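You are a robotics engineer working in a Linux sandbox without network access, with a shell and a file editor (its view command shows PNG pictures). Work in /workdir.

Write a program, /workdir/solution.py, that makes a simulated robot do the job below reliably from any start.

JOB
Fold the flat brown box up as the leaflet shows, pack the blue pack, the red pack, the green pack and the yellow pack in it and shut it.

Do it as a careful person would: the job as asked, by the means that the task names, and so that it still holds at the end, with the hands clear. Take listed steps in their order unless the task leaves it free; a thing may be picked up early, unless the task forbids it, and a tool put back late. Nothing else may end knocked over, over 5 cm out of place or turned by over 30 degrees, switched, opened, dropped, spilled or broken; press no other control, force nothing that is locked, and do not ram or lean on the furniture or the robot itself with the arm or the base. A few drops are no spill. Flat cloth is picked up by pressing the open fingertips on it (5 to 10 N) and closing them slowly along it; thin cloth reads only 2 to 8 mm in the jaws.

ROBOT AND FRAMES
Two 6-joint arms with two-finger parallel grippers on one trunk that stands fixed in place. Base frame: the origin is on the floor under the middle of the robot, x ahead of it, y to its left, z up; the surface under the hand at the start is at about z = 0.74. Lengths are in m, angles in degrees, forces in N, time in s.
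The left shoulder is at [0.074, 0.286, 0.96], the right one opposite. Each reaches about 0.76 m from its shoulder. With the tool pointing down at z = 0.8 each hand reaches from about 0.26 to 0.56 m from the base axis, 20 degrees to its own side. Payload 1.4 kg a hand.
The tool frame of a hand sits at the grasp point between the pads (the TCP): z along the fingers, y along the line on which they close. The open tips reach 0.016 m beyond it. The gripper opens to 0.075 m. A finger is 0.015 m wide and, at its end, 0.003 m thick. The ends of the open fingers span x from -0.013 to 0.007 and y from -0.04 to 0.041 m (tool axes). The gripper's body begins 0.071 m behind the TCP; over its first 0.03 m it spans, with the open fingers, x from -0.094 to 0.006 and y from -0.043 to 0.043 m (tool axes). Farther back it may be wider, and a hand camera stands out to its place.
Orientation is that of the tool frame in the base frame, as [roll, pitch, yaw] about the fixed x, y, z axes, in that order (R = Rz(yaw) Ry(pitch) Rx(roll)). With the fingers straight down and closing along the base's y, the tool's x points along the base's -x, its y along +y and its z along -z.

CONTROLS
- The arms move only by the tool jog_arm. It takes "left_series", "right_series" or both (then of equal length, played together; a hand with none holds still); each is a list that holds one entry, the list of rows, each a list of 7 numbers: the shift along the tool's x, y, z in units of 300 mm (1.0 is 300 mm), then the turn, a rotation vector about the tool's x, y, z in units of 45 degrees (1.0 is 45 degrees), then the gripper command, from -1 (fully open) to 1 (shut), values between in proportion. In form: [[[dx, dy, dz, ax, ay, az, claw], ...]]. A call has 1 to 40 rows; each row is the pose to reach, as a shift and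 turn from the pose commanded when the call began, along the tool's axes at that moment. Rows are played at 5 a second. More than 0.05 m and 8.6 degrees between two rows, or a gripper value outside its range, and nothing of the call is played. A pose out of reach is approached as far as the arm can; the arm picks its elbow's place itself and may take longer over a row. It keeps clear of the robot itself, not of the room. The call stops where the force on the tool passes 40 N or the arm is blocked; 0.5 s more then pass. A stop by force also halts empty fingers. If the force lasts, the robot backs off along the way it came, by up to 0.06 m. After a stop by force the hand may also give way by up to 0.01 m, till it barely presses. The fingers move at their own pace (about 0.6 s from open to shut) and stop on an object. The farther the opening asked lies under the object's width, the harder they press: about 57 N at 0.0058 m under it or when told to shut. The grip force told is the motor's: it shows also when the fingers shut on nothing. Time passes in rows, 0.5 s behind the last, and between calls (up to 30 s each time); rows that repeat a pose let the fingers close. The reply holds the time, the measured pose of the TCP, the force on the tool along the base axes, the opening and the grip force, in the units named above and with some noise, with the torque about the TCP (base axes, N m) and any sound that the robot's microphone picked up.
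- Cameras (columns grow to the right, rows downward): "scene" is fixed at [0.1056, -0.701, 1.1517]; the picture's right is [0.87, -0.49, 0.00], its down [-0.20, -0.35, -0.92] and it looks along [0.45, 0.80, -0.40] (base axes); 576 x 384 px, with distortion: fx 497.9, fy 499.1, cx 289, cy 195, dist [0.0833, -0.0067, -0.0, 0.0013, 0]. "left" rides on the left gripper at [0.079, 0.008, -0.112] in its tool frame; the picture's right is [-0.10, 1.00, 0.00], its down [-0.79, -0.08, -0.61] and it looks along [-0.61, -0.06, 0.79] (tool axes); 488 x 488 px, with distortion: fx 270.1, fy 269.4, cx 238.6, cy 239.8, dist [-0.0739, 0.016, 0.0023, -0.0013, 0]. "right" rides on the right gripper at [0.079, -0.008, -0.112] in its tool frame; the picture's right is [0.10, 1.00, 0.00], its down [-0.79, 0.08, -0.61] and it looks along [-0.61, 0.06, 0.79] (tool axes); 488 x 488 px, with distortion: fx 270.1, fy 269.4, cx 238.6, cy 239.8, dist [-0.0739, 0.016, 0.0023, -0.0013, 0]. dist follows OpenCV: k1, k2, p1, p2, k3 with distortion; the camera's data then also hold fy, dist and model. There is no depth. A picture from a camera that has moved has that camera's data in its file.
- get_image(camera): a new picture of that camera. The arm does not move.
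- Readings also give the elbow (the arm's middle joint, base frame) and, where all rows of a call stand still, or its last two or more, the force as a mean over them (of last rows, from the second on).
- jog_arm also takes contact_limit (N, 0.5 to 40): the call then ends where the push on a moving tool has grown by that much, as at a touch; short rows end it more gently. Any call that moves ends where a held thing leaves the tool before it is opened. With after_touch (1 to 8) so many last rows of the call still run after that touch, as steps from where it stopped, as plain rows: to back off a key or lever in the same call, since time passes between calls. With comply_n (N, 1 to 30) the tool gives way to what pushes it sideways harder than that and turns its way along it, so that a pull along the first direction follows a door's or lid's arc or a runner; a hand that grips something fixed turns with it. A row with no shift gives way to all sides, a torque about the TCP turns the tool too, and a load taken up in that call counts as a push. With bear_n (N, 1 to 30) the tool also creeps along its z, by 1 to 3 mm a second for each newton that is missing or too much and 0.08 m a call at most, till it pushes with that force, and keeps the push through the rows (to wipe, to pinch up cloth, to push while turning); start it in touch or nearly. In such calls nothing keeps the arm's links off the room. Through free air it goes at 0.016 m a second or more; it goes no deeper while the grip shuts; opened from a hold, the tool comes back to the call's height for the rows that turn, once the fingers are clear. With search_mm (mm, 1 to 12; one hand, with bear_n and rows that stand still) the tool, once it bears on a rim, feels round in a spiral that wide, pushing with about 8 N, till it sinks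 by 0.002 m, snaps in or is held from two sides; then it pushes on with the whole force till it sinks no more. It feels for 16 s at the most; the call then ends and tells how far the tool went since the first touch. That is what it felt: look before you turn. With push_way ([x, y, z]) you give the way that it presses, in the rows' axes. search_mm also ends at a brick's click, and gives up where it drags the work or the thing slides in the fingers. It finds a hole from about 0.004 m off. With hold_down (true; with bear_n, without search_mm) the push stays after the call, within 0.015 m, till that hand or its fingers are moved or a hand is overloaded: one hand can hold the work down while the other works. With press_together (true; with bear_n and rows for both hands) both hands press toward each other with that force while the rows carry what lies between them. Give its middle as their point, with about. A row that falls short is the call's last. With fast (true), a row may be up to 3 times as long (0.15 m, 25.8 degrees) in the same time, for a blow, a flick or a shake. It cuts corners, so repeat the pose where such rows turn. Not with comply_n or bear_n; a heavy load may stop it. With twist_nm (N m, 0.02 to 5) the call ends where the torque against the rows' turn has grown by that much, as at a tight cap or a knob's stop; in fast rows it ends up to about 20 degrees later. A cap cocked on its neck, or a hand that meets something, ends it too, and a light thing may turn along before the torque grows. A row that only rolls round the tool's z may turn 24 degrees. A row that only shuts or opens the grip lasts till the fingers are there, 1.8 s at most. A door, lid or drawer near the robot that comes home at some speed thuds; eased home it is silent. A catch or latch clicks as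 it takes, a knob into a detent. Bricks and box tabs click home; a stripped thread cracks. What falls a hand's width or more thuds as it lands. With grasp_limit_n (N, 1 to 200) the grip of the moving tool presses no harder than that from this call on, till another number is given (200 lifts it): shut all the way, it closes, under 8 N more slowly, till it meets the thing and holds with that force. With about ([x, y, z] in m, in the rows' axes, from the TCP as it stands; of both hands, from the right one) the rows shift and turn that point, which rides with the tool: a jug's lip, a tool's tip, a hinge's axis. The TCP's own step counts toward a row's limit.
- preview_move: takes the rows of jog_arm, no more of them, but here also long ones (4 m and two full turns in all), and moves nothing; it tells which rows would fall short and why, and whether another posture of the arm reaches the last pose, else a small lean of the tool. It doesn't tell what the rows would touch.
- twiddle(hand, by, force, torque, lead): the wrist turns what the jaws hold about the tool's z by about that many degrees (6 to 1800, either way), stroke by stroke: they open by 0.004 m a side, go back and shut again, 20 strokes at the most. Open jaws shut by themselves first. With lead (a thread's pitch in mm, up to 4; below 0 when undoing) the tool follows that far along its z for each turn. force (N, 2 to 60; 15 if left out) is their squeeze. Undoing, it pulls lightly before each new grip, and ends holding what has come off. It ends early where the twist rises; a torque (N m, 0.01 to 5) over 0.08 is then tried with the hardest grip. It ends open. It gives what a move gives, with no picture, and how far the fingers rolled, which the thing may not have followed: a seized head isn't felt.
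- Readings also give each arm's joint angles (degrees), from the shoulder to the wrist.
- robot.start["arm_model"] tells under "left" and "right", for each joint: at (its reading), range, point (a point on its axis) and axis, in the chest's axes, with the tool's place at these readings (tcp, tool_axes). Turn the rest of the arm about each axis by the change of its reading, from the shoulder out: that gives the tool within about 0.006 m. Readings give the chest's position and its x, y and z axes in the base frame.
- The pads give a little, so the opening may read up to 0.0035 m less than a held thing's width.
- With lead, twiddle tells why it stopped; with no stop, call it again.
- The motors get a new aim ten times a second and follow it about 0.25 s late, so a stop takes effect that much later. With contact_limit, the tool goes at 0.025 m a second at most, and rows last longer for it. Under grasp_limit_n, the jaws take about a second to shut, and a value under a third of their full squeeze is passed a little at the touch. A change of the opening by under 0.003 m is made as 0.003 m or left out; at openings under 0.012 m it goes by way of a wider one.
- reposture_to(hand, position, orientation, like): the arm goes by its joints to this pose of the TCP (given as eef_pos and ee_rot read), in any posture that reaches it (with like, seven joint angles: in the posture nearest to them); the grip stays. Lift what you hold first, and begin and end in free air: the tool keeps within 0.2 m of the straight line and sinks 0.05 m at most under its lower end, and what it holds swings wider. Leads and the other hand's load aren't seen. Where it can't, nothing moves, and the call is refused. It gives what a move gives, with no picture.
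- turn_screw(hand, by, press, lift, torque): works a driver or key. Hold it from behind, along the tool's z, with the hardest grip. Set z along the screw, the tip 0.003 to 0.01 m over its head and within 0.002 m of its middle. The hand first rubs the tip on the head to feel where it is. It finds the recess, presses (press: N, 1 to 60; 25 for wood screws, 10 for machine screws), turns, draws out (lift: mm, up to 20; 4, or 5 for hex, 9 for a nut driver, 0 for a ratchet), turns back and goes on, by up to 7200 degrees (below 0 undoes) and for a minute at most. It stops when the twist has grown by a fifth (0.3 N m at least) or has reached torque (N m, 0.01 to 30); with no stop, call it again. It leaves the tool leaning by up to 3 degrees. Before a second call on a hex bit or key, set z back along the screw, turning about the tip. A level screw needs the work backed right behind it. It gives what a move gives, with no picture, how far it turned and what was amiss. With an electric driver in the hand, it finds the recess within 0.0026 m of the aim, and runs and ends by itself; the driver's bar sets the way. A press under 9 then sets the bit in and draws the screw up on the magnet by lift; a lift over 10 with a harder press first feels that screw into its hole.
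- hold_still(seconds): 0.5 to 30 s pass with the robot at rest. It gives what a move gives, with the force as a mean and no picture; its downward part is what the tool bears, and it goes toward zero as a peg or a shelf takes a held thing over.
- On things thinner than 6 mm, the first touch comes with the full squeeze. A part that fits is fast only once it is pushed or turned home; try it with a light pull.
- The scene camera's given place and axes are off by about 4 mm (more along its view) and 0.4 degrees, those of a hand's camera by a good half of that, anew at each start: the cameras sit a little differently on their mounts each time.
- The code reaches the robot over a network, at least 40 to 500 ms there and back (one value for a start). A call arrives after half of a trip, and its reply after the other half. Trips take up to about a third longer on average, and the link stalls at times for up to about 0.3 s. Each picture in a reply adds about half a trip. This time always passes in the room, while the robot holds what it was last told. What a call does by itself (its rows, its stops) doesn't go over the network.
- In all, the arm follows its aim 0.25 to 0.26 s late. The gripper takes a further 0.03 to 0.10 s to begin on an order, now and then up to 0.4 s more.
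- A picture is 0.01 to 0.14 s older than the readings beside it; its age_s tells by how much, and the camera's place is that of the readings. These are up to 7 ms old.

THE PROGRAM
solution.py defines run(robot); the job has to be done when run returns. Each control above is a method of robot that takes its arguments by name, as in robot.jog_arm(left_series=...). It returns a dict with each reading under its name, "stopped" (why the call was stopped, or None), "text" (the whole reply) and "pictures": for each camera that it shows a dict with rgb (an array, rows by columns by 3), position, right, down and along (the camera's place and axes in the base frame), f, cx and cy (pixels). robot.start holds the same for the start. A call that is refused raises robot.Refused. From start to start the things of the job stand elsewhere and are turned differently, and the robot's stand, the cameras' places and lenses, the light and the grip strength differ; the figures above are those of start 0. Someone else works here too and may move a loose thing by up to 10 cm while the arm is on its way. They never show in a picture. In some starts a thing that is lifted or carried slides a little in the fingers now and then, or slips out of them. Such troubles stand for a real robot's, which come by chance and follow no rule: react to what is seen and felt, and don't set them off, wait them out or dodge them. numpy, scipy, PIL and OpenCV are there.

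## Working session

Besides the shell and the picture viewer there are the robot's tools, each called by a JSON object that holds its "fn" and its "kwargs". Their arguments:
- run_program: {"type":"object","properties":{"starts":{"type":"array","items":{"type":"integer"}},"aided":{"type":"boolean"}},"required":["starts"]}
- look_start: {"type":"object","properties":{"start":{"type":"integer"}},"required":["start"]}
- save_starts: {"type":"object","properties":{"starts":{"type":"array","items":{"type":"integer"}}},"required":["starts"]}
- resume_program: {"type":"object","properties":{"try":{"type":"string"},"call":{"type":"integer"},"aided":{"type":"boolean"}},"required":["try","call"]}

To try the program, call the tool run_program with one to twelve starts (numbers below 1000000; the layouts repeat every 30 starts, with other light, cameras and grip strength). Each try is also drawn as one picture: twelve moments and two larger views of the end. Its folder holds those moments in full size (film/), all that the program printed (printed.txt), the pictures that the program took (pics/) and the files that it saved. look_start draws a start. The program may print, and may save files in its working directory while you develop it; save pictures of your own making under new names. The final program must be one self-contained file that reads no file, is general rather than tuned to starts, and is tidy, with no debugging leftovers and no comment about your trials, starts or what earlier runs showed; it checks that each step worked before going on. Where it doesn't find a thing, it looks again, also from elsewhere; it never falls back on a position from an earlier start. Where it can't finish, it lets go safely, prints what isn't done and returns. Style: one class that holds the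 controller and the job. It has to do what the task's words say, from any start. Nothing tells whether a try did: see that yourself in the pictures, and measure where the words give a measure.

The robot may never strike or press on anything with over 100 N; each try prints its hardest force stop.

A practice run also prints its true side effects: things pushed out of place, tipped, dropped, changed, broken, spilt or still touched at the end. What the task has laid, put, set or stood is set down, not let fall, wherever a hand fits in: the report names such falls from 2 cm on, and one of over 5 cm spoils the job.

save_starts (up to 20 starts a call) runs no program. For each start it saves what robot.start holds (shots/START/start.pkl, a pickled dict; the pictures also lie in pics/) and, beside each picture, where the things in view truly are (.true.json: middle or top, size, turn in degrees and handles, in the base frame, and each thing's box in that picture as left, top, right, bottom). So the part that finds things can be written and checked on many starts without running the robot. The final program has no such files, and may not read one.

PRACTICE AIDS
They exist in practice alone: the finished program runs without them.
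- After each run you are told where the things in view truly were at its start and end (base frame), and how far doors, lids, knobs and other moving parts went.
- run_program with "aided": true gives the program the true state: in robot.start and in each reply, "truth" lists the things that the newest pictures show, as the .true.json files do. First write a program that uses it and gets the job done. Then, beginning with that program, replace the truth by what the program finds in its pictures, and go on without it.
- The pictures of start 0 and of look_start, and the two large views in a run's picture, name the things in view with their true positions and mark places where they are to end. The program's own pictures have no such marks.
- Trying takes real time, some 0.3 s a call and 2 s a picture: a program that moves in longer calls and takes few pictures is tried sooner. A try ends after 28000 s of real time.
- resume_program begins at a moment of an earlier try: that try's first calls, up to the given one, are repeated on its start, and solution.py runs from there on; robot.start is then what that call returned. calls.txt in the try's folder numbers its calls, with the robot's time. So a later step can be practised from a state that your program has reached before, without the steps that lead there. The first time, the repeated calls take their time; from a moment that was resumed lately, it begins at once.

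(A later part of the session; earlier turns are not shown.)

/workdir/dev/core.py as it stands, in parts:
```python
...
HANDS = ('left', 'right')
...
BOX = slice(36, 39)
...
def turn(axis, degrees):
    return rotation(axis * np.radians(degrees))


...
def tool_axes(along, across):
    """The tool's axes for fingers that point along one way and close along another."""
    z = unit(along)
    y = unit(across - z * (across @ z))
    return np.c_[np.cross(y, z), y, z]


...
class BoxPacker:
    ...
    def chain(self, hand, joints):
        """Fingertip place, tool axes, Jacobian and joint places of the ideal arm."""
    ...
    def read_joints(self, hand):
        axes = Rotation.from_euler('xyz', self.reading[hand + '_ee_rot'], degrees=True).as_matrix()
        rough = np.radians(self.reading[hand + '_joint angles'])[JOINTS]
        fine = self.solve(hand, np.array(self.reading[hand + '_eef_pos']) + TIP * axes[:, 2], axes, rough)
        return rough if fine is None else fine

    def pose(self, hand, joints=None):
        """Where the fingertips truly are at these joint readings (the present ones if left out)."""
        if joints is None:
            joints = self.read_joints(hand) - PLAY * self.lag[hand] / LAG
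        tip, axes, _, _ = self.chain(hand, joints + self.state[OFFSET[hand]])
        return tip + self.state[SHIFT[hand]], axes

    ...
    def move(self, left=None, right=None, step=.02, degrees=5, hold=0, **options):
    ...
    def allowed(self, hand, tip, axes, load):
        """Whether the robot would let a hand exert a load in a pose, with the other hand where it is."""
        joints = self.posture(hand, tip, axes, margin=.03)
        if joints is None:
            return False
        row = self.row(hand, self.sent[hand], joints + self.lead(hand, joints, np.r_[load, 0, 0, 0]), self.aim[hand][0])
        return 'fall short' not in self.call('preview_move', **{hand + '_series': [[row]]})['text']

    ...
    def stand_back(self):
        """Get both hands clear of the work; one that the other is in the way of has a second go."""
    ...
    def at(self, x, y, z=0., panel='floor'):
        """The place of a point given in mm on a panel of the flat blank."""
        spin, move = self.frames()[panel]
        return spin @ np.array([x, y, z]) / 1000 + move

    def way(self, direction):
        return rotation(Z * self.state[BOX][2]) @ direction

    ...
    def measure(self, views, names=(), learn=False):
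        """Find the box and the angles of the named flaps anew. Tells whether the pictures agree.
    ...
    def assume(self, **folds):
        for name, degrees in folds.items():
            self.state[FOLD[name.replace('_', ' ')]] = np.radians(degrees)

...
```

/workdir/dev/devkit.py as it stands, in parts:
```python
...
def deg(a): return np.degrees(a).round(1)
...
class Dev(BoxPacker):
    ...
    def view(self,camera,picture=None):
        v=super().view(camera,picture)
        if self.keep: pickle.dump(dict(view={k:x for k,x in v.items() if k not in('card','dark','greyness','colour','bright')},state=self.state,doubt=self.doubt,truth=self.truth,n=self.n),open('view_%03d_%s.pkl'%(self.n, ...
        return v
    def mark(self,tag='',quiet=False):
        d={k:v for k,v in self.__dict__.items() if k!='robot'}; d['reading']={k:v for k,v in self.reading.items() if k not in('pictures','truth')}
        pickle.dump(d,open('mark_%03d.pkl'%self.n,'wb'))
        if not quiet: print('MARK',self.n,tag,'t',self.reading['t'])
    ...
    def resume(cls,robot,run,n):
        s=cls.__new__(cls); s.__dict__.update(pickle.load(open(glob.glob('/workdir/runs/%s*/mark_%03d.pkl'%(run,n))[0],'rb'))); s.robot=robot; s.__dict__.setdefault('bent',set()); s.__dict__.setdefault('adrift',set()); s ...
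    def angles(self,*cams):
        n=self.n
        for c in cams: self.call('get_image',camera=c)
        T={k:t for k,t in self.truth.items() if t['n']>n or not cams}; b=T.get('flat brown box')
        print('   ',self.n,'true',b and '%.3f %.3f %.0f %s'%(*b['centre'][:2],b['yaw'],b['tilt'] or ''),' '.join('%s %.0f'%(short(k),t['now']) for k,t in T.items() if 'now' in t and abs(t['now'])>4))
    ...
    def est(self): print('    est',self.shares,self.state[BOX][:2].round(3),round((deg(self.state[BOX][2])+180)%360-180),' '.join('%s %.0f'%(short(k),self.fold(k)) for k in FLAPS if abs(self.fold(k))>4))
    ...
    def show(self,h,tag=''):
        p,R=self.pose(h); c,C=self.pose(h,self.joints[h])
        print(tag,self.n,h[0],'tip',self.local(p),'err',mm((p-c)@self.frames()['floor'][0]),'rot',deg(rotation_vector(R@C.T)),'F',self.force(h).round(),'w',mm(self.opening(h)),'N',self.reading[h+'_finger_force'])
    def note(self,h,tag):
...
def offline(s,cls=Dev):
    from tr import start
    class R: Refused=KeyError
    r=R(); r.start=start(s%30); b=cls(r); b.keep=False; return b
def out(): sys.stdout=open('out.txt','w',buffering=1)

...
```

```bash
cd /workdir/dev; cat > p14.py <<'EOF'
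from devkit import *
o=offline(22); b=Dev.resume(o.robot,'070_start22',243)
for h in HANDS: print(h,b.chain(h,b.read_joints(h))[3].round(3).tolist(),b.pose(h)[0],deg(b.read_joints(h)),b.reading[h+'_elbow'])
print(deg(b.arm['right']['range']))
EOF
python3 p14.py; cd ..; python3 - <<'EOF'
import cv2
im=cv2.imread('runs/072_start22/film.png'); print(im.shape)
cv2.imwrite('v/a.png',cv2.resize(im,None,fx=1600/im.shape[1],fy=1600/im.shape[1],interpolation=cv2.INTER_AREA))
EOF
```

```text
left [[0.06, 0.3, 0.919], [0.08, 0.299, 0.96], [0.226, 0.29, 1.18], [0.39, 0.28, 0.989], [0.429, 0.277, 0.915], [0.388, 0.258, 0.887]] [0.3788 0.2046 0.7488] [  3.5  33.5 119.5  27.4  51.4 -82. ] [0.226, 0.2901, 1.18]
right [[0.06, -0.3, 0.919], [0.07, -0.283, 0.96], [0.173, -0.095, 1.114], [0.283, 0.104, 1.003], [0.313, 0.158, 0.947], [0.315, 0.127, 0.905]] [0.3697 0.1151 0.7457] [ 61.1  54.3  75.5  30.  119.1  51.7] [0.173, -0.0952, 1.1138]
[[-148.  173.]
 [ -88.  118.]
 [   2.  175.]
 [ -88.   88.]
 [   2.  178.]
 [-118.  118.]]
(1000, 1280, 3)
```

View /workdir/v/a.png

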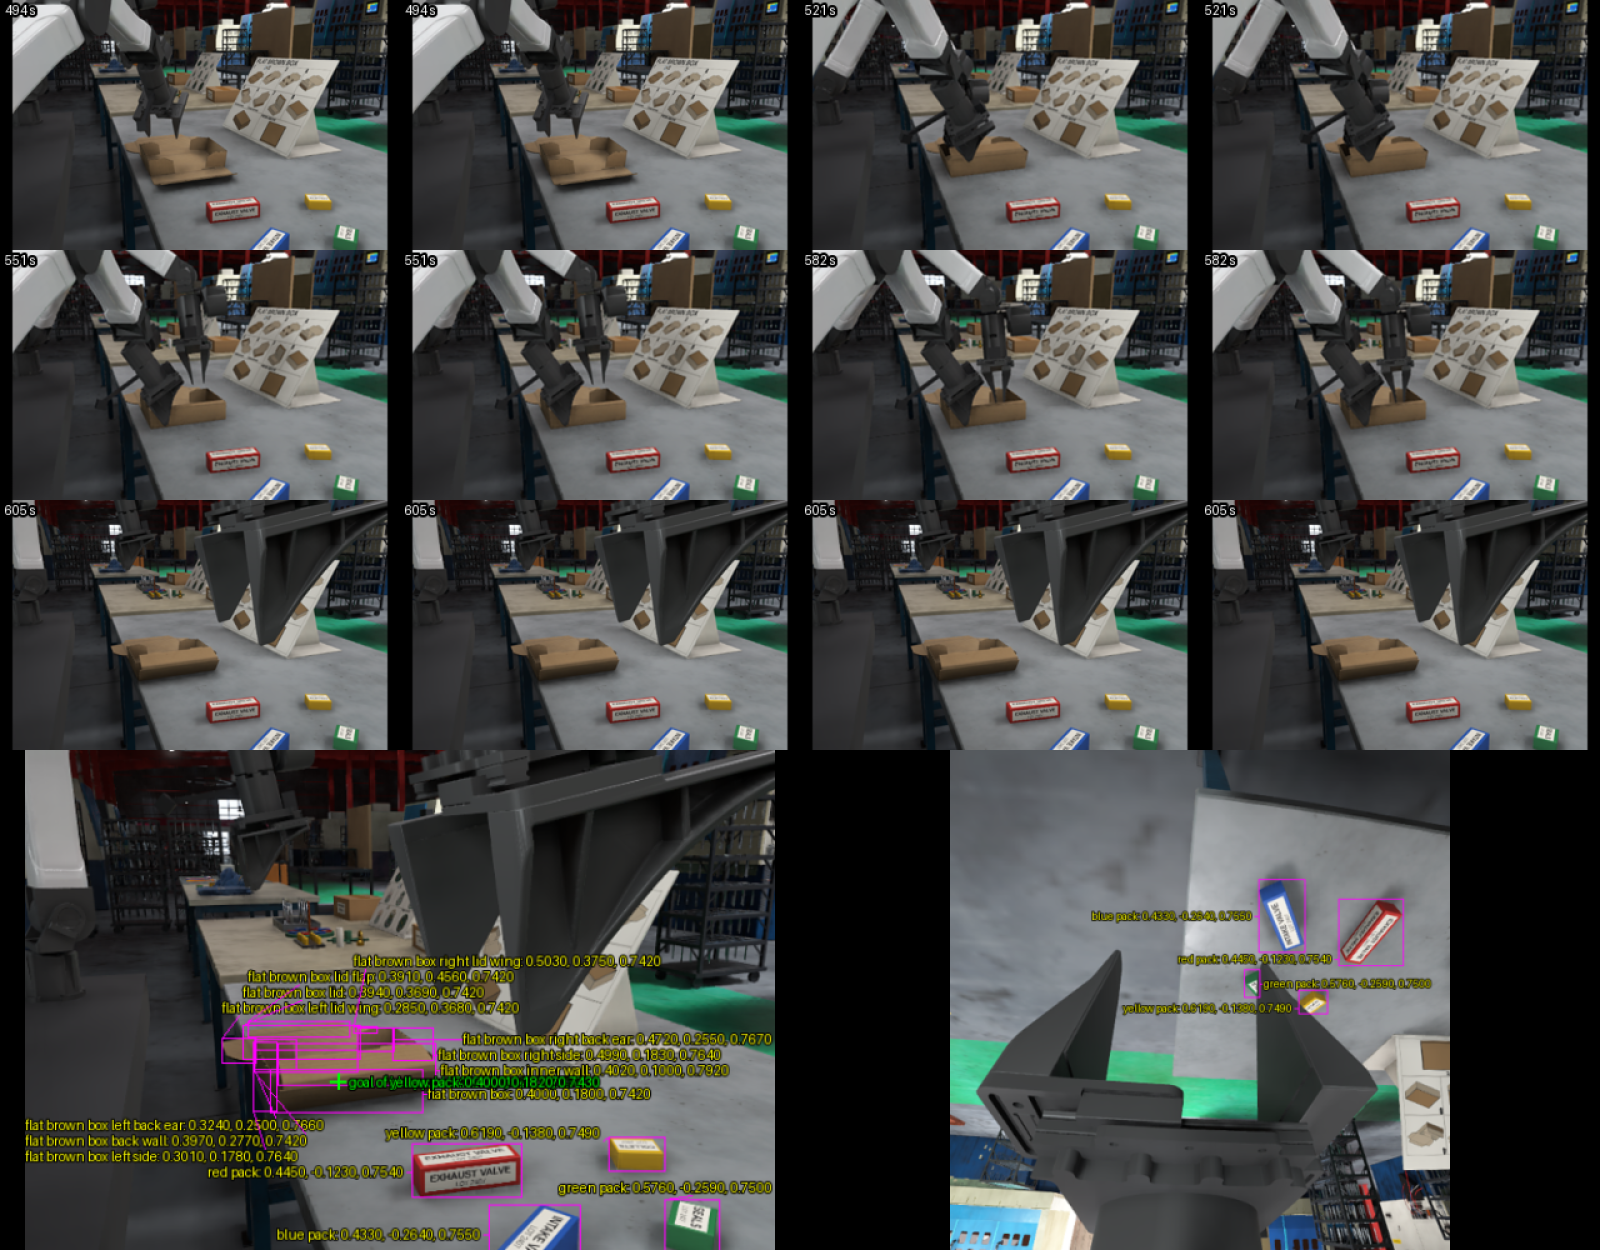

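```bash
cd /workdir; cat > solution.py <<'EOF'
import sys; sys.path.insert(0,'/workdir/dev')
from devkit import *
def run(robot):
    out(); b=Dev.resume(robot,'070_start22',243); b.spy=True
    b.move(left=(None,),hold=2)
    b.measure([b.view('right')]); b.est(); b.state[BOX][1]=b.state[BOX][1]*0+.1795
    ax=b.pose('right',b.joints['right'])[1]
    b.move(right=[(b.at(-56,-67,8),None,.02,np.zeros(3))],hold=4); b.note('right','loose')
    b.move(right=[(b.at(-56,-67,27),None,.02,3*Z)],hold=2,step=.005); b.note('right','up')
    b.move(right=[(b.at(-56,-71,27),None,0,np.zeros(3))],hold=7,grasp_limit_n=40); b.note('right','squeezed')
    tip,axes=b.pose('left',b.joints['left'])
    b.move(left=[(tip,None,None,np.zeros(3)),(tip-axes[:,2]*.11,),(b.at(72,60,110),tool_axes(-Z,X),.018)])
    b.assume(front_wall=90, wall_top=57, inner_wall=122, left_side=88, right_side=88,left_front_ear=90, right_front_ear=90)
    b.mark('ready')
    for f in (0,12):
        b.move(right=(None, None, 0, -f * Z))
        for lean in (0,6,14):
            axes = turn(b.way(X), -lean) @ turn(Z, -20) @ tool_axes(-Z, b.way(X))
            print(f,lean,[int(b.allowed('left', b.at(x, -76, 51), axes, -35 * Z)) for x in (85,70,55,40,25)])
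    for lean,x in product((0,6,14),(60,45,75,30)):
        axes = turn(b.way(X), -lean) @ turn(Z, -20) @ tool_axes(-Z, b.way(X))
        if b.allowed('left', b.at(x, -76, 51), axes, -35 * Z): break
    print(lean,x)
    b.move(left=[(b.at(x, -66, 100), axes, .018)], hold=2)
    b.measure([b.view('left')]); b.note('left','measured')
    spot = b.at(x, -73, 51)
    b.move(left=[(spot + Z * .012,), (spot,), (spot, None, None, 16 * (.06 * X - Z))], step=.005, hold=2); b.note('left','press')
    b.move(right=(None, None, 0, -14 * Z), hold=8, grasp_limit_n=7); b.note('right','eased')
    for f in (20,24,28,31,34):
        if b.clicks: break
        b.move(left=(spot, None, None, f * (.06 * X - Z)),hold=6); b.note('left','press %d'%f); b.show('right')
    b.stand_back(); b.angles('left','scene'); b.mark()
EOF
```

```text
(no output)
```

{"fn": "resume_program", "kwargs": {"try": "070_start22", "call": 243, "aided": true}}

```text
start 22: the program ran to its end; ended at 598 s after 65 calls; force stops 1, the hardest at 40 N; side effects: none; picture: runs/073_start22/film.png
truly, at the start (base frame, m): flat brown box middle [0.453, 0.222, 0.741], turned -10.0 degrees; blue pack middle [0.416, -0.017, 0.755], turned -114.0 degrees; flat brown box inside top [0.453, 0.224, 0.743], turned -10.0 degrees; red pack middle [0.445, -0.123, 0.754], turned -6.0 degrees; green pack middle [0.553, -0.019, 0.75], turned -137.0 degrees; yellow pack middle [0.619, -0.138, 0.749], turned 158.0 degrees; flat brown box left side middle [0.336, 0.242, 0.741], turned to 0.0 degrees (shut 90.0, open 0.0); flat brown box left front ear middle [0.319, 0.144, 0.741], turned to -0.0 degrees (shut 90.0, open 0.0); flat brown box left back ear middle [0.352, 0.337, 0.741], turned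 to 0.0 degrees (shut 90.0, open 0.0); flat brown box front wall middle [0.437, 0.127, 0.741], turned to -0.0 degrees (shut 90.0, open 0.0); flat brown box wall top middle [0.433, 0.101, 0.741], turned to -0.0 degrees (shut 90.0, open 0.0); flat brown box back wall middle [0.469, 0.317, 0.741], turned to -0.0 degrees (shut 90.0, open 0.0); flat brown box inner wall middle [0.428, 0.076, 0.741], turned to 0.0 degrees (shut 90.0, open 0.0); flat brown box left lid wing middle [0.378, 0.429, 0.741], turned to 0.0 degrees (shut 90.0, open 0.0); flat brown box lid middle [0.485, 0.408, 0.741], turned to 0.0 degrees (shut 90.0, open 0.0); flat brown box right side middle [0.571, 0.202, 0.741], turned to 0.0 degrees (shut 90.0, open 0.0)
truly, at the end (base frame, m): flat brown box middle [0.416, 0.155, 0.742], turned 2.0 degrees; blue pack middle [0.433, -0.264, 0.755], turned -145.0 degrees; flat brown box inside top [0.415, 0.157, 0.743], turned 2.0 degrees; red pack middle [0.445, -0.123, 0.754], turned -6.0 degrees; green pack middle [0.576, -0.259, 0.75], turned -137.0 degrees; yellow pack middle [0.619, -0.138, 0.749], turned 158.0 degrees; flat brown box left lid wing middle [0.299, 0.342, 0.742], turned to 0.1 degrees (shut 90.0, open 0.0); flat brown box lid flap middle [0.405, 0.43, 0.742], turned to 0.4 degrees (shut 90.0, open 0.0); flat brown box lid middle [0.409, 0.343, 0.742], turned to 0.0 degrees (shut 90.0, open 0.0); flat brown box left back ear middle [0.34, 0.224, 0.766], turned to 88.5 degrees (shut 90.0, open 0.0); flat brown box back wall middle [0.412, 0.252, 0.742], turned to -0.0 degrees (shut 90.0, open 0.0); flat brown box right lid wing middle [0.517, 0.35, 0.742], turned to 0.1 degrees (shut 90.0, open 0.0); flat brown box right back ear middle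 [0.487, 0.23, 0.767], turned to 86.4 degrees (shut 90.0, open 0.0); flat brown box left side middle [0.317, 0.151, 0.764], turned to 84.3 degrees (shut 90.0, open 0.0); flat brown box right side middle [0.515, 0.159, 0.764], turned to 81.7 degrees (shut 90.0, open 0.0); flat brown box left front ear middle [0.348, 0.078, 0.767], turned to 83.0 degrees (shut 90.0, open 0.0)
truly, parts that move: flat brown box left side turns from 90 (shut) to 0 (open) degrees: 0 at the start, 0 to 87.9 on the way, 84.3 at the end; flat brown box left front ear turns from 90 (shut) to 0 (open) degrees: -0 at the start, -0 to 90 on the way, 83 at the end; flat brown box left back ear turns from 90 (shut) to 0 (open) degrees: 0 at the start, 0 to 88.7 on the way, 88.5 at the end; flat brown box front wall turns from 90 (shut) to 0 (open) degrees: -0 at the start, -0 to 90.6 on the way, 52.7 at the end; flat brown box wall top turns from 90 (shut) to 0 (open) degrees: -0 at the start, -0 to 60.5 on the way, 33.9 at the end; flat brown box back wall turns from 90 (shut) to 0 (open) degrees: -0 at the start, -0.8 to 0.1 on the way, -0 at the end; flat brown box inner wall turns from 90 (shut) to 0 (open) degrees: 0 at the start, 0 to 122.5 on the way, 72 at the end; flat brown box left lid wing turns from 90 (shut) to 0 (open) degrees: 0 at the start, 0 to 0.1 on the way, 0.1 at the end
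```

```bash
cd /workdir; ./o 073 190 | head -50
```

```text
#### /workdir/runs/073_start22
 est [0.16] [0.434 0.195] 0 WT 7 IW 24 LS 84 LFE 76 LBE 84 RS 83 RFE 78 RBE 84
loose 246 r tip [-61.1 -60.2 6.7] err [0. 0. 0.] rot [0. 0. 0.] F [-0. 3. 1.] w 19.9 N 1.1
 247 true 0.431 0.179 0 LBE 89 IW 116 LS 88 WT 49 LFE 90 FW 90 RFE 90 RS 88 RBE 87
up 248 r tip [-60. -60.5 23.2] err [-4. 6.5 -3.8] rot [1.1 0.6 0.5] F [1. 3. -3.] w 19.9 N 1.7
 249 true 0.431 0.179 0 LBE 89 IW 114 LS 88 WT 45 LFE 90 FW 89 RFE 90 RS 88 RBE 87
squeezed 250 r tip [-60.8 -64.7 22.6] err [0. 0. 0.] rot [0. 0. 0.] F [1. 4. -0.] w 8.8 N 36.8
 251 true 0.431 0.179 0 LBE 89 IW 122 LS 88 WT 56 LFE 90 FW 91 RFE 90 RS 88 RBE 87
MARK 252 ready t 553.0
0 0 [0, 0, 0, 0, 0]
0 6 [0, 0, 0, 1, 0]
0 14 [1, 1, 1, 0, 0]
12 0 [0, 1, 1, 1, 1]
12 6 [1, 1, 1, 1, 1]
12 14 [1, 1, 1, 1, 1]
0 60
 256 true 0.430 0.178 1 2 LBE 89 IW 120 LS 88 WT 59 LFE 90 FW 91 RFE 90 RS 88 RBE 87
 est [0.87] [0.435 0.18 ] 2 FW 90 WT 57 IW 179 LS 84 LFE 90 LBE 84 RS 90 RFE 89 RBE 84
press 257 l tip [58. -72.7 48.8] err [-2. 0.3 -2.2] rot [-0.1 0.4 -0.5] F [-1. -1. 18.] w 17.1 N 0.4
 258 true 0.430 0.178 1 2 LBE 89 IW 120 LS 88 WT 59 LFE 90 FW 91 RFE 90 RS 88 RBE 87
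eased 259 r tip [-68.2 -67.2 17.5] err [-5.5 -0.7 -4.6] rot [-0.1 1.1 0.4] F [1. 2. 12.] w 8.4 N 37.0
 260 true 0.430 0.178 1 2 LBE 89 IW 120 LS 88 WT 59 LFE 90 FW 91 RFE 90 RS 88 RBE 87
press 20 261 l tip [57.8 -72.9 48. ] err [-2.2 0.1 -3. ] rot [-0.2 0.4 -0.5] F [-2. -1. 22.] w 17.1 N 0.9
 262 true 0.430 0.177 2 2 LBE 89 IW 120 LS 88 WT 60 LFE 90 FW 91 RFE 90 RS 88 RBE 87
 262 r tip [-68.1 -67.3 17.5] err [-5.4 -0.8 -4.6] rot [-0.1 1.1 0.4] F [1. 2. 11.] w 8.4 N 37.2
press 24 263 l tip [57.5 -73.1 47.6] err [-2.5 -0.1 -3.4] rot [-0.1 0.5 -0.5] F [-3. -0. 27.] w 17.1 N 0.6
 264 true 0.430 0.177 2 2 LBE 89 IW 120 LS 88 WT 60 LFE 90 FW 91 RFE 90 RS 88 RBE 87
 264 r tip [-68.1 -67.4 17.4] err [-5.4 -0.9 -4.7] rot [-0.1 1.1 0.4] F [2. 2. 11.] w 8.4 N 36.8
press 28 265 l tip [54. -71.1 41.3] err [-6. 1.9 -9.7] rot [0.3 1.4 -0.5] F [-2. -1. 29.] w 17.1 N 0.9
 266 true 0.430 0.177 2 2 LBE 89 IW 119 LS 88 WT 60 LFE 90 FW 90 RFE 90 RS 88 RBE 87
 266 r tip [-68.1 -67.5 17.4] err [-5.4 -1. -4.7] rot [-0.1 1.1 0.5] F [2. 2. 11.] w 8.4 N 37.3
press 31 267 l tip [53.7 -71.3 40.9] err [-6.3 1.7 -10.1] rot [0.3 1.3 -0.5] F [-1. -1. 32.] w 17.1 N 0.2
 268 true 0.430 0.177 2 2 LBE 89 IW 119 LS 88 WT 60 LFE 90 FW 90 RFE 90 RS 88 RBE 87
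 268 r tip [-68.1 -67.6 17.3] err [-5.4 -1.1 -4.8] rot [-0.2 1.1 0.4] F [2. 2. 11.] w 8.4 N 37.9
press 34 269 l tip [53.8 -71.3 40.4] err [-6.2 1.6 -10.6] rot [0.3 1.4 -0.5] F [-3. -1. 34.] w 17.1 N 0.6
 270 true 0.430 0.177 2 1 LBE 89 IW 119 LS 88 WT 60 LFE 90 FW 90 RFE 90 RS 88 RBE 87
 270 r tip [-68.1 -67.7 17.3] err [-5.3 -1.2 -4.8] rot [-0.2 1.1 0.4] F [2. 2. 11.] w 8.4 N 37.5
 call 273 stopped in row 2 (right hand): the force on the tool passed its limit at 40 N ['stopped in row 2 (right hand): the force on the tool passed its limit at 40 N (the readings are from
 277 true 0.416 0.155 2 LBE 88 LS 84 LFE 83 RS 82 RBE 86
MARK 277 t 597.9
```

```bash
cd /workdir; sed -n 252,262p runs/073_start22/calls.txt | tr '\n' ';'; echo; sed -n 246,252p runs/072_start22/calls.txt | tr '\n' ';'; cat > solution.py <<'EOF'
import sys; sys.path.insert(0,'/workdir/dev')
from devkit import *
def run(robot):
    out(); b=Dev.resume(robot,'073_start22',252); b.spy=True
    b.move(right=(None, None, 0, -8 * Z))
    x=55; axes = turn(b.way(X), -8) @ turn(Z, -20) @ tool_axes(-Z, b.way(X))
    b.move(left=[(b.at(x, -66, 100), axes, .018)], hold=2)
    b.measure([b.view('left')]); b.note('left','measured')
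    spot = b.at(x, -73, 51)
    b.move(left=[(spot + Z * .012,), (spot,), (spot, None, None, 16 * (.06 * X - Z))], step=.005, hold=2); b.note('left','press')
    for i in range(3):
        b.move(right=(None, None, 0, -(12+i) * Z), hold=6, grasp_limit_n=7); b.show('right','eased')
    if b.reading['right_finger_force']>15:
        b.move(right=(None, None, .011, -14 * Z), hold=6, grasp_limit_n=7); b.show('right','opened')
        b.move(right=(None, None, 0, -14 * Z), hold=10, grasp_limit_n=7); b.show('right','eased')
    for f in (16,19,22,25,28,31,34):
        if b.clicks: break
        b.move(left=(spot, None, None, f * (.06 * X - Z)),hold=6); b.note('left','press %d'%f); b.show('right')
    b.mark('pressed');b.stand_back(); b.angles('left','scene'); b.mark()
EOF
```

```text
252 553.0 s jog_arm;253 553.9 s jog_arm;254 554.0 s preview_move;255 554.2 s preview_move;256 554.4 s preview_move;257 554.6 s preview_move;258 554.7 s preview_move;259 554.9 s preview_move;260 555.0 s preview_move;261 555.2 s preview_move;262 555.3 s preview_move;
246 545.2 s preview_move;247 545.4 s preview_move;248 545.5 s preview_move;249 545.7 s preview_move;250 545.8 s preview_move;251 546.0 s preview_move;252 546.1 s preview_move;
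```

{"fn": "resume_program", "kwargs": {"try": "073_start22", "call": 252, "aided": true}}

```text
start 22: the program ran to its end; ended at 598 s after 24 calls; force stops 0; side effects: none; picture: runs/074_start22/film.png
truly, at the start (base frame, m): flat brown box middle [0.453, 0.222, 0.741], turned -10.0 degrees; blue pack middle [0.416, -0.017, 0.755], turned -114.0 degrees; flat brown box inside top [0.453, 0.224, 0.743], turned -10.0 degrees; red pack middle [0.445, -0.123, 0.754], turned -6.0 degrees; green pack middle [0.553, -0.019, 0.75], turned -137.0 degrees; yellow pack middle [0.619, -0.138, 0.749], turned 158.0 degrees; flat brown box left side middle [0.336, 0.242, 0.741], turned to 0.0 degrees (shut 90.0, open 0.0); flat brown box left front ear middle [0.319, 0.144, 0.741], turned to -0.0 degrees (shut 90.0, open 0.0); flat brown box left back ear middle [0.352, 0.337, 0.741], turned to 0.0 degrees (shut 90.0, open 0.0); flat brown box front wall middle [0.437, 0.127, 0.741], turned to -0.0 degrees (shut 90.0, open 0.0); flat brown box wall top middle [0.433, 0.101, 0.741], turned to -0.0 degrees (shut 90.0, open 0.0); flat brown box back wall middle [0.469, 0.317, 0.741], turned to -0.0 degrees (shut 90.0, open 0.0); flat brown box inner wall middle [0.428, 0.076, 0.741], turned to 0.0 degrees (shut 90.0, open 0.0); flat brown box left lid wing middle [0.378, 0.429, 0.741], turned to 0.0 degrees (shut 90.0, open 0.0); flat brown box lid middle [0.485, 0.408, 0.741], turned to 0.0 degrees (shut 90.0, open 0.0); flat brown box right side middle [0.571, 0.202, 0.741], turned to 0.0 degrees (shut 90.0, open 0.0)
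truly, at the end (base frame, m): flat brown box middle [0.421, 0.173, 0.741], turned 1.0 degrees; blue pack middle [0.433, -0.264, 0.755], turned -145.0 degrees; flat brown box inside top [0.421, 0.174, 0.743], turned 1.0 degrees; red pack middle [0.445, -0.123, 0.754], turned -6.0 degrees; green pack middle [0.576, -0.259, 0.75], turned -137.0 degrees; yellow pack middle [0.619, -0.138, 0.749], turned 158.0 degrees; flat brown box left lid wing middle [0.308, 0.361, 0.742], turned to 0.1 degrees (shut 90.0, open 0.0); flat brown box lid middle [0.418, 0.361, 0.741], turned to 0.0 degrees (shut 90.0, open 0.0); flat brown box lid flap middle [0.416, 0.448, 0.742], turned to 0.1 degrees (shut 90.0, open 0.0); flat brown box left back ear middle [0.348, 0.242, 0.765], turned to 88.7 degrees (shut 90.0, open 0.0); flat brown box back wall middle [0.419, 0.269, 0.741], turned to -0.0 degrees (shut 90.0, open 0.0); flat brown box left side middle [0.324, 0.171, 0.764], turned to 88.5 degrees (shut 90.0, open 0.0); flat brown box right back ear middle [0.491, 0.246, 0.764], turned to 86.6 degrees (shut 90.0, open 0.0); flat brown box right lid wing middle [0.526, 0.366, 0.742], turned to 0.1 degrees (shut 90.0, open 0.0); flat brown box wall top middle [0.423, 0.102, 0.787], turned to 78.7 degrees (shut 90.0, open 0.0); flat brown box right side middle [0.518, 0.174, 0.764], turned to 88.7 degrees (shut 90.0, open 0.0)
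truly, parts that move: flat brown box left side turns from 90 (shut) to 0 (open) degrees: 0 at the start, 0 to 88.6 on the way, 88.5 at the end; flat brown box left front ear turns from 90 (shut) to 0 (open) degrees: -0 at the start, -0 to 90 on the way, 89.8 at the end; flat brown box left back ear turns from 90 (shut) to 0 (open) degrees: 0 at the start, 0 to 88.7 on the way, 88.7 at the end; flat brown box front wall turns from 90 (shut) to 0 (open) degrees: -0 at the start, -0 to 90.6 on the way, 89.5 at the end; flat brown box wall top turns from 90 (shut) to 0 (open) degrees: -0 at the start, -0 to 80.4 on the way, 78.7 at the end; flat brown box back wall turns from 90 (shut) to 0 (open) degrees: -0 at the start, -0.8 to 0.1 on the way, -0 at the end; flat brown box inner wall turns from 90 (shut) to 0 (open) degrees: 0 at the start, 0 to 122.5 on the way, 100.3 at the end; flat brown box left lid wing turns from 90 (shut) to 0 (open) degrees: 0 at the start, 0 to 0.1 on the way, 0.1 at the end
```

```bash
cd /workdir; ./o 074 190 | head -50
```

```text
#### /workdir/runs/074_start22
 255 true 0.431 0.178 1 1 LBE 89 IW 120 LS 88 WT 59 LFE 90 FW 91 RFE 90 RS 88 RBE 87
 est [0.93] [0.436 0.181] 2 FW 90 WT 57 IW 179 LS 85 LFE 90 LBE 84 RS 92 RFE 90 RBE 84
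press 256 l tip [51.8 -72.2 49.2] err [-3.2 0.8 -1.8] rot [0.1 0.5 -0.2] F [-2. 0. 18.] w 17.1 N 0.0
 257 true 0.430 0.178 1 2 LBE 89 IW 120 LS 88 WT 59 LFE 90 FW 91 RFE 90 RS 88 RBE 87
eased 258 r tip [-68.6 -67.3 18.2] err [-4.2 -3.2 -4.4] rot [-0.8 0.9 0.6] F [2. 3. 11.] w 8.4 N 37.9
eased 259 r tip [-69.4 -67.5 17.9] err [-5. -3.4 -4.7] rot [-0.8 1. 0.8] F [1. 2. 12.] w 8.4 N 37.3
eased 260 r tip [-69.9 -67.5 17.6] err [-5.5 -3.4 -5. ] rot [-0.8 1. 0.8] F [1. 2. 13.] w 8.4 N 37.4
opened 261 r tip [-78.1 -72.9 4.7] err [-13.7 -8.8 -17.9] rot [-1.6 3.4 1.1] F [3. 3. 8.] w 11.5 N 1.6
eased 262 r tip [-78.4 -73.1 4.5] err [-14. -8.9 -18.1] rot [-1.6 3.5 1.3] F [3. 3. 9.] w 9.5 N 7.7
press 16 263 l tip [50.9 -72.7 48. ] err [-4.1 0.3 -3. ] rot [0. 0.7 -0.3] F [-1. 0. 19.] w 17.1 N 0.2
 264 true 0.427 0.174 3 LBE 89 IW 106 LS 88 WT 74 LFE 90 FW 90 RFE 90 RS 88 RBE 87
 264 r tip [-78.5 -73.2 4.5] err [-14. -9.1 -18.1] rot [-1.7 3.6 1.2] F [3. 2. 9.] w 9.5 N 8.3
press 19 265 l tip [50.6 -72.7 47.6] err [-4.4 0.3 -3.4] rot [0. 0.8 -0.3] F [-1. 0. 21.] w 17.1 N 0.2
 266 true 0.427 0.174 3 LBE 89 IW 106 LS 88 WT 75 LFE 90 FW 90 RFE 90 RS 88 RBE 87
 266 r tip [-78.7 -73.3 4.4] err [-14.2 -9.2 -18.2] rot [-1.7 3.6 1.2] F [2. 3. 8.] w 9.5 N 8.8
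press 22 267 l tip [50. -72.7 46.6] err [-5. 0.3 -4.4] rot [0.1 0.9 -0.3] F [-1. 1. 24.] w 17.1 N 0.0
 268 true 0.427 0.174 3 LBE 89 IW 104 LS 88 WT 76 LFE 90 FW 90 RFE 90 RS 89 RBE 87
 268 r tip [-78.7 -73.4 4.3] err [-14.3 -9.3 -18.3] rot [-1.7 3.7 1.2] F [3. 2. 8.] w 9.5 N 8.4
 call 269 None ['heard: click, click']
press 25 269 l tip [48.7 -70.9 44.8] err [-6.3 2.1 -6.2] rot [0.2 1.3 -0.2] F [-1. 1. 27.] w 17.1 N 0.1
 270 true 0.427 0.173 3 LBE 89 IW 100 LS 89 WT 80 LFE 90 FW 90 RFE 90 RS 89 RBE 87
 270 r tip [-79. -73.4 3.9] err [-14.5 -9.3 -18.7] rot [-1.6 3.8 1.3] F [3. 3. 8.] w 9.5 N 8.8
MARK 270 pressed t 581.5
 276 true 0.421 0.173 1 LBE 89 LS 88 WT 79 LFE 90 RBE 87
MARK 276 t 597.1
```

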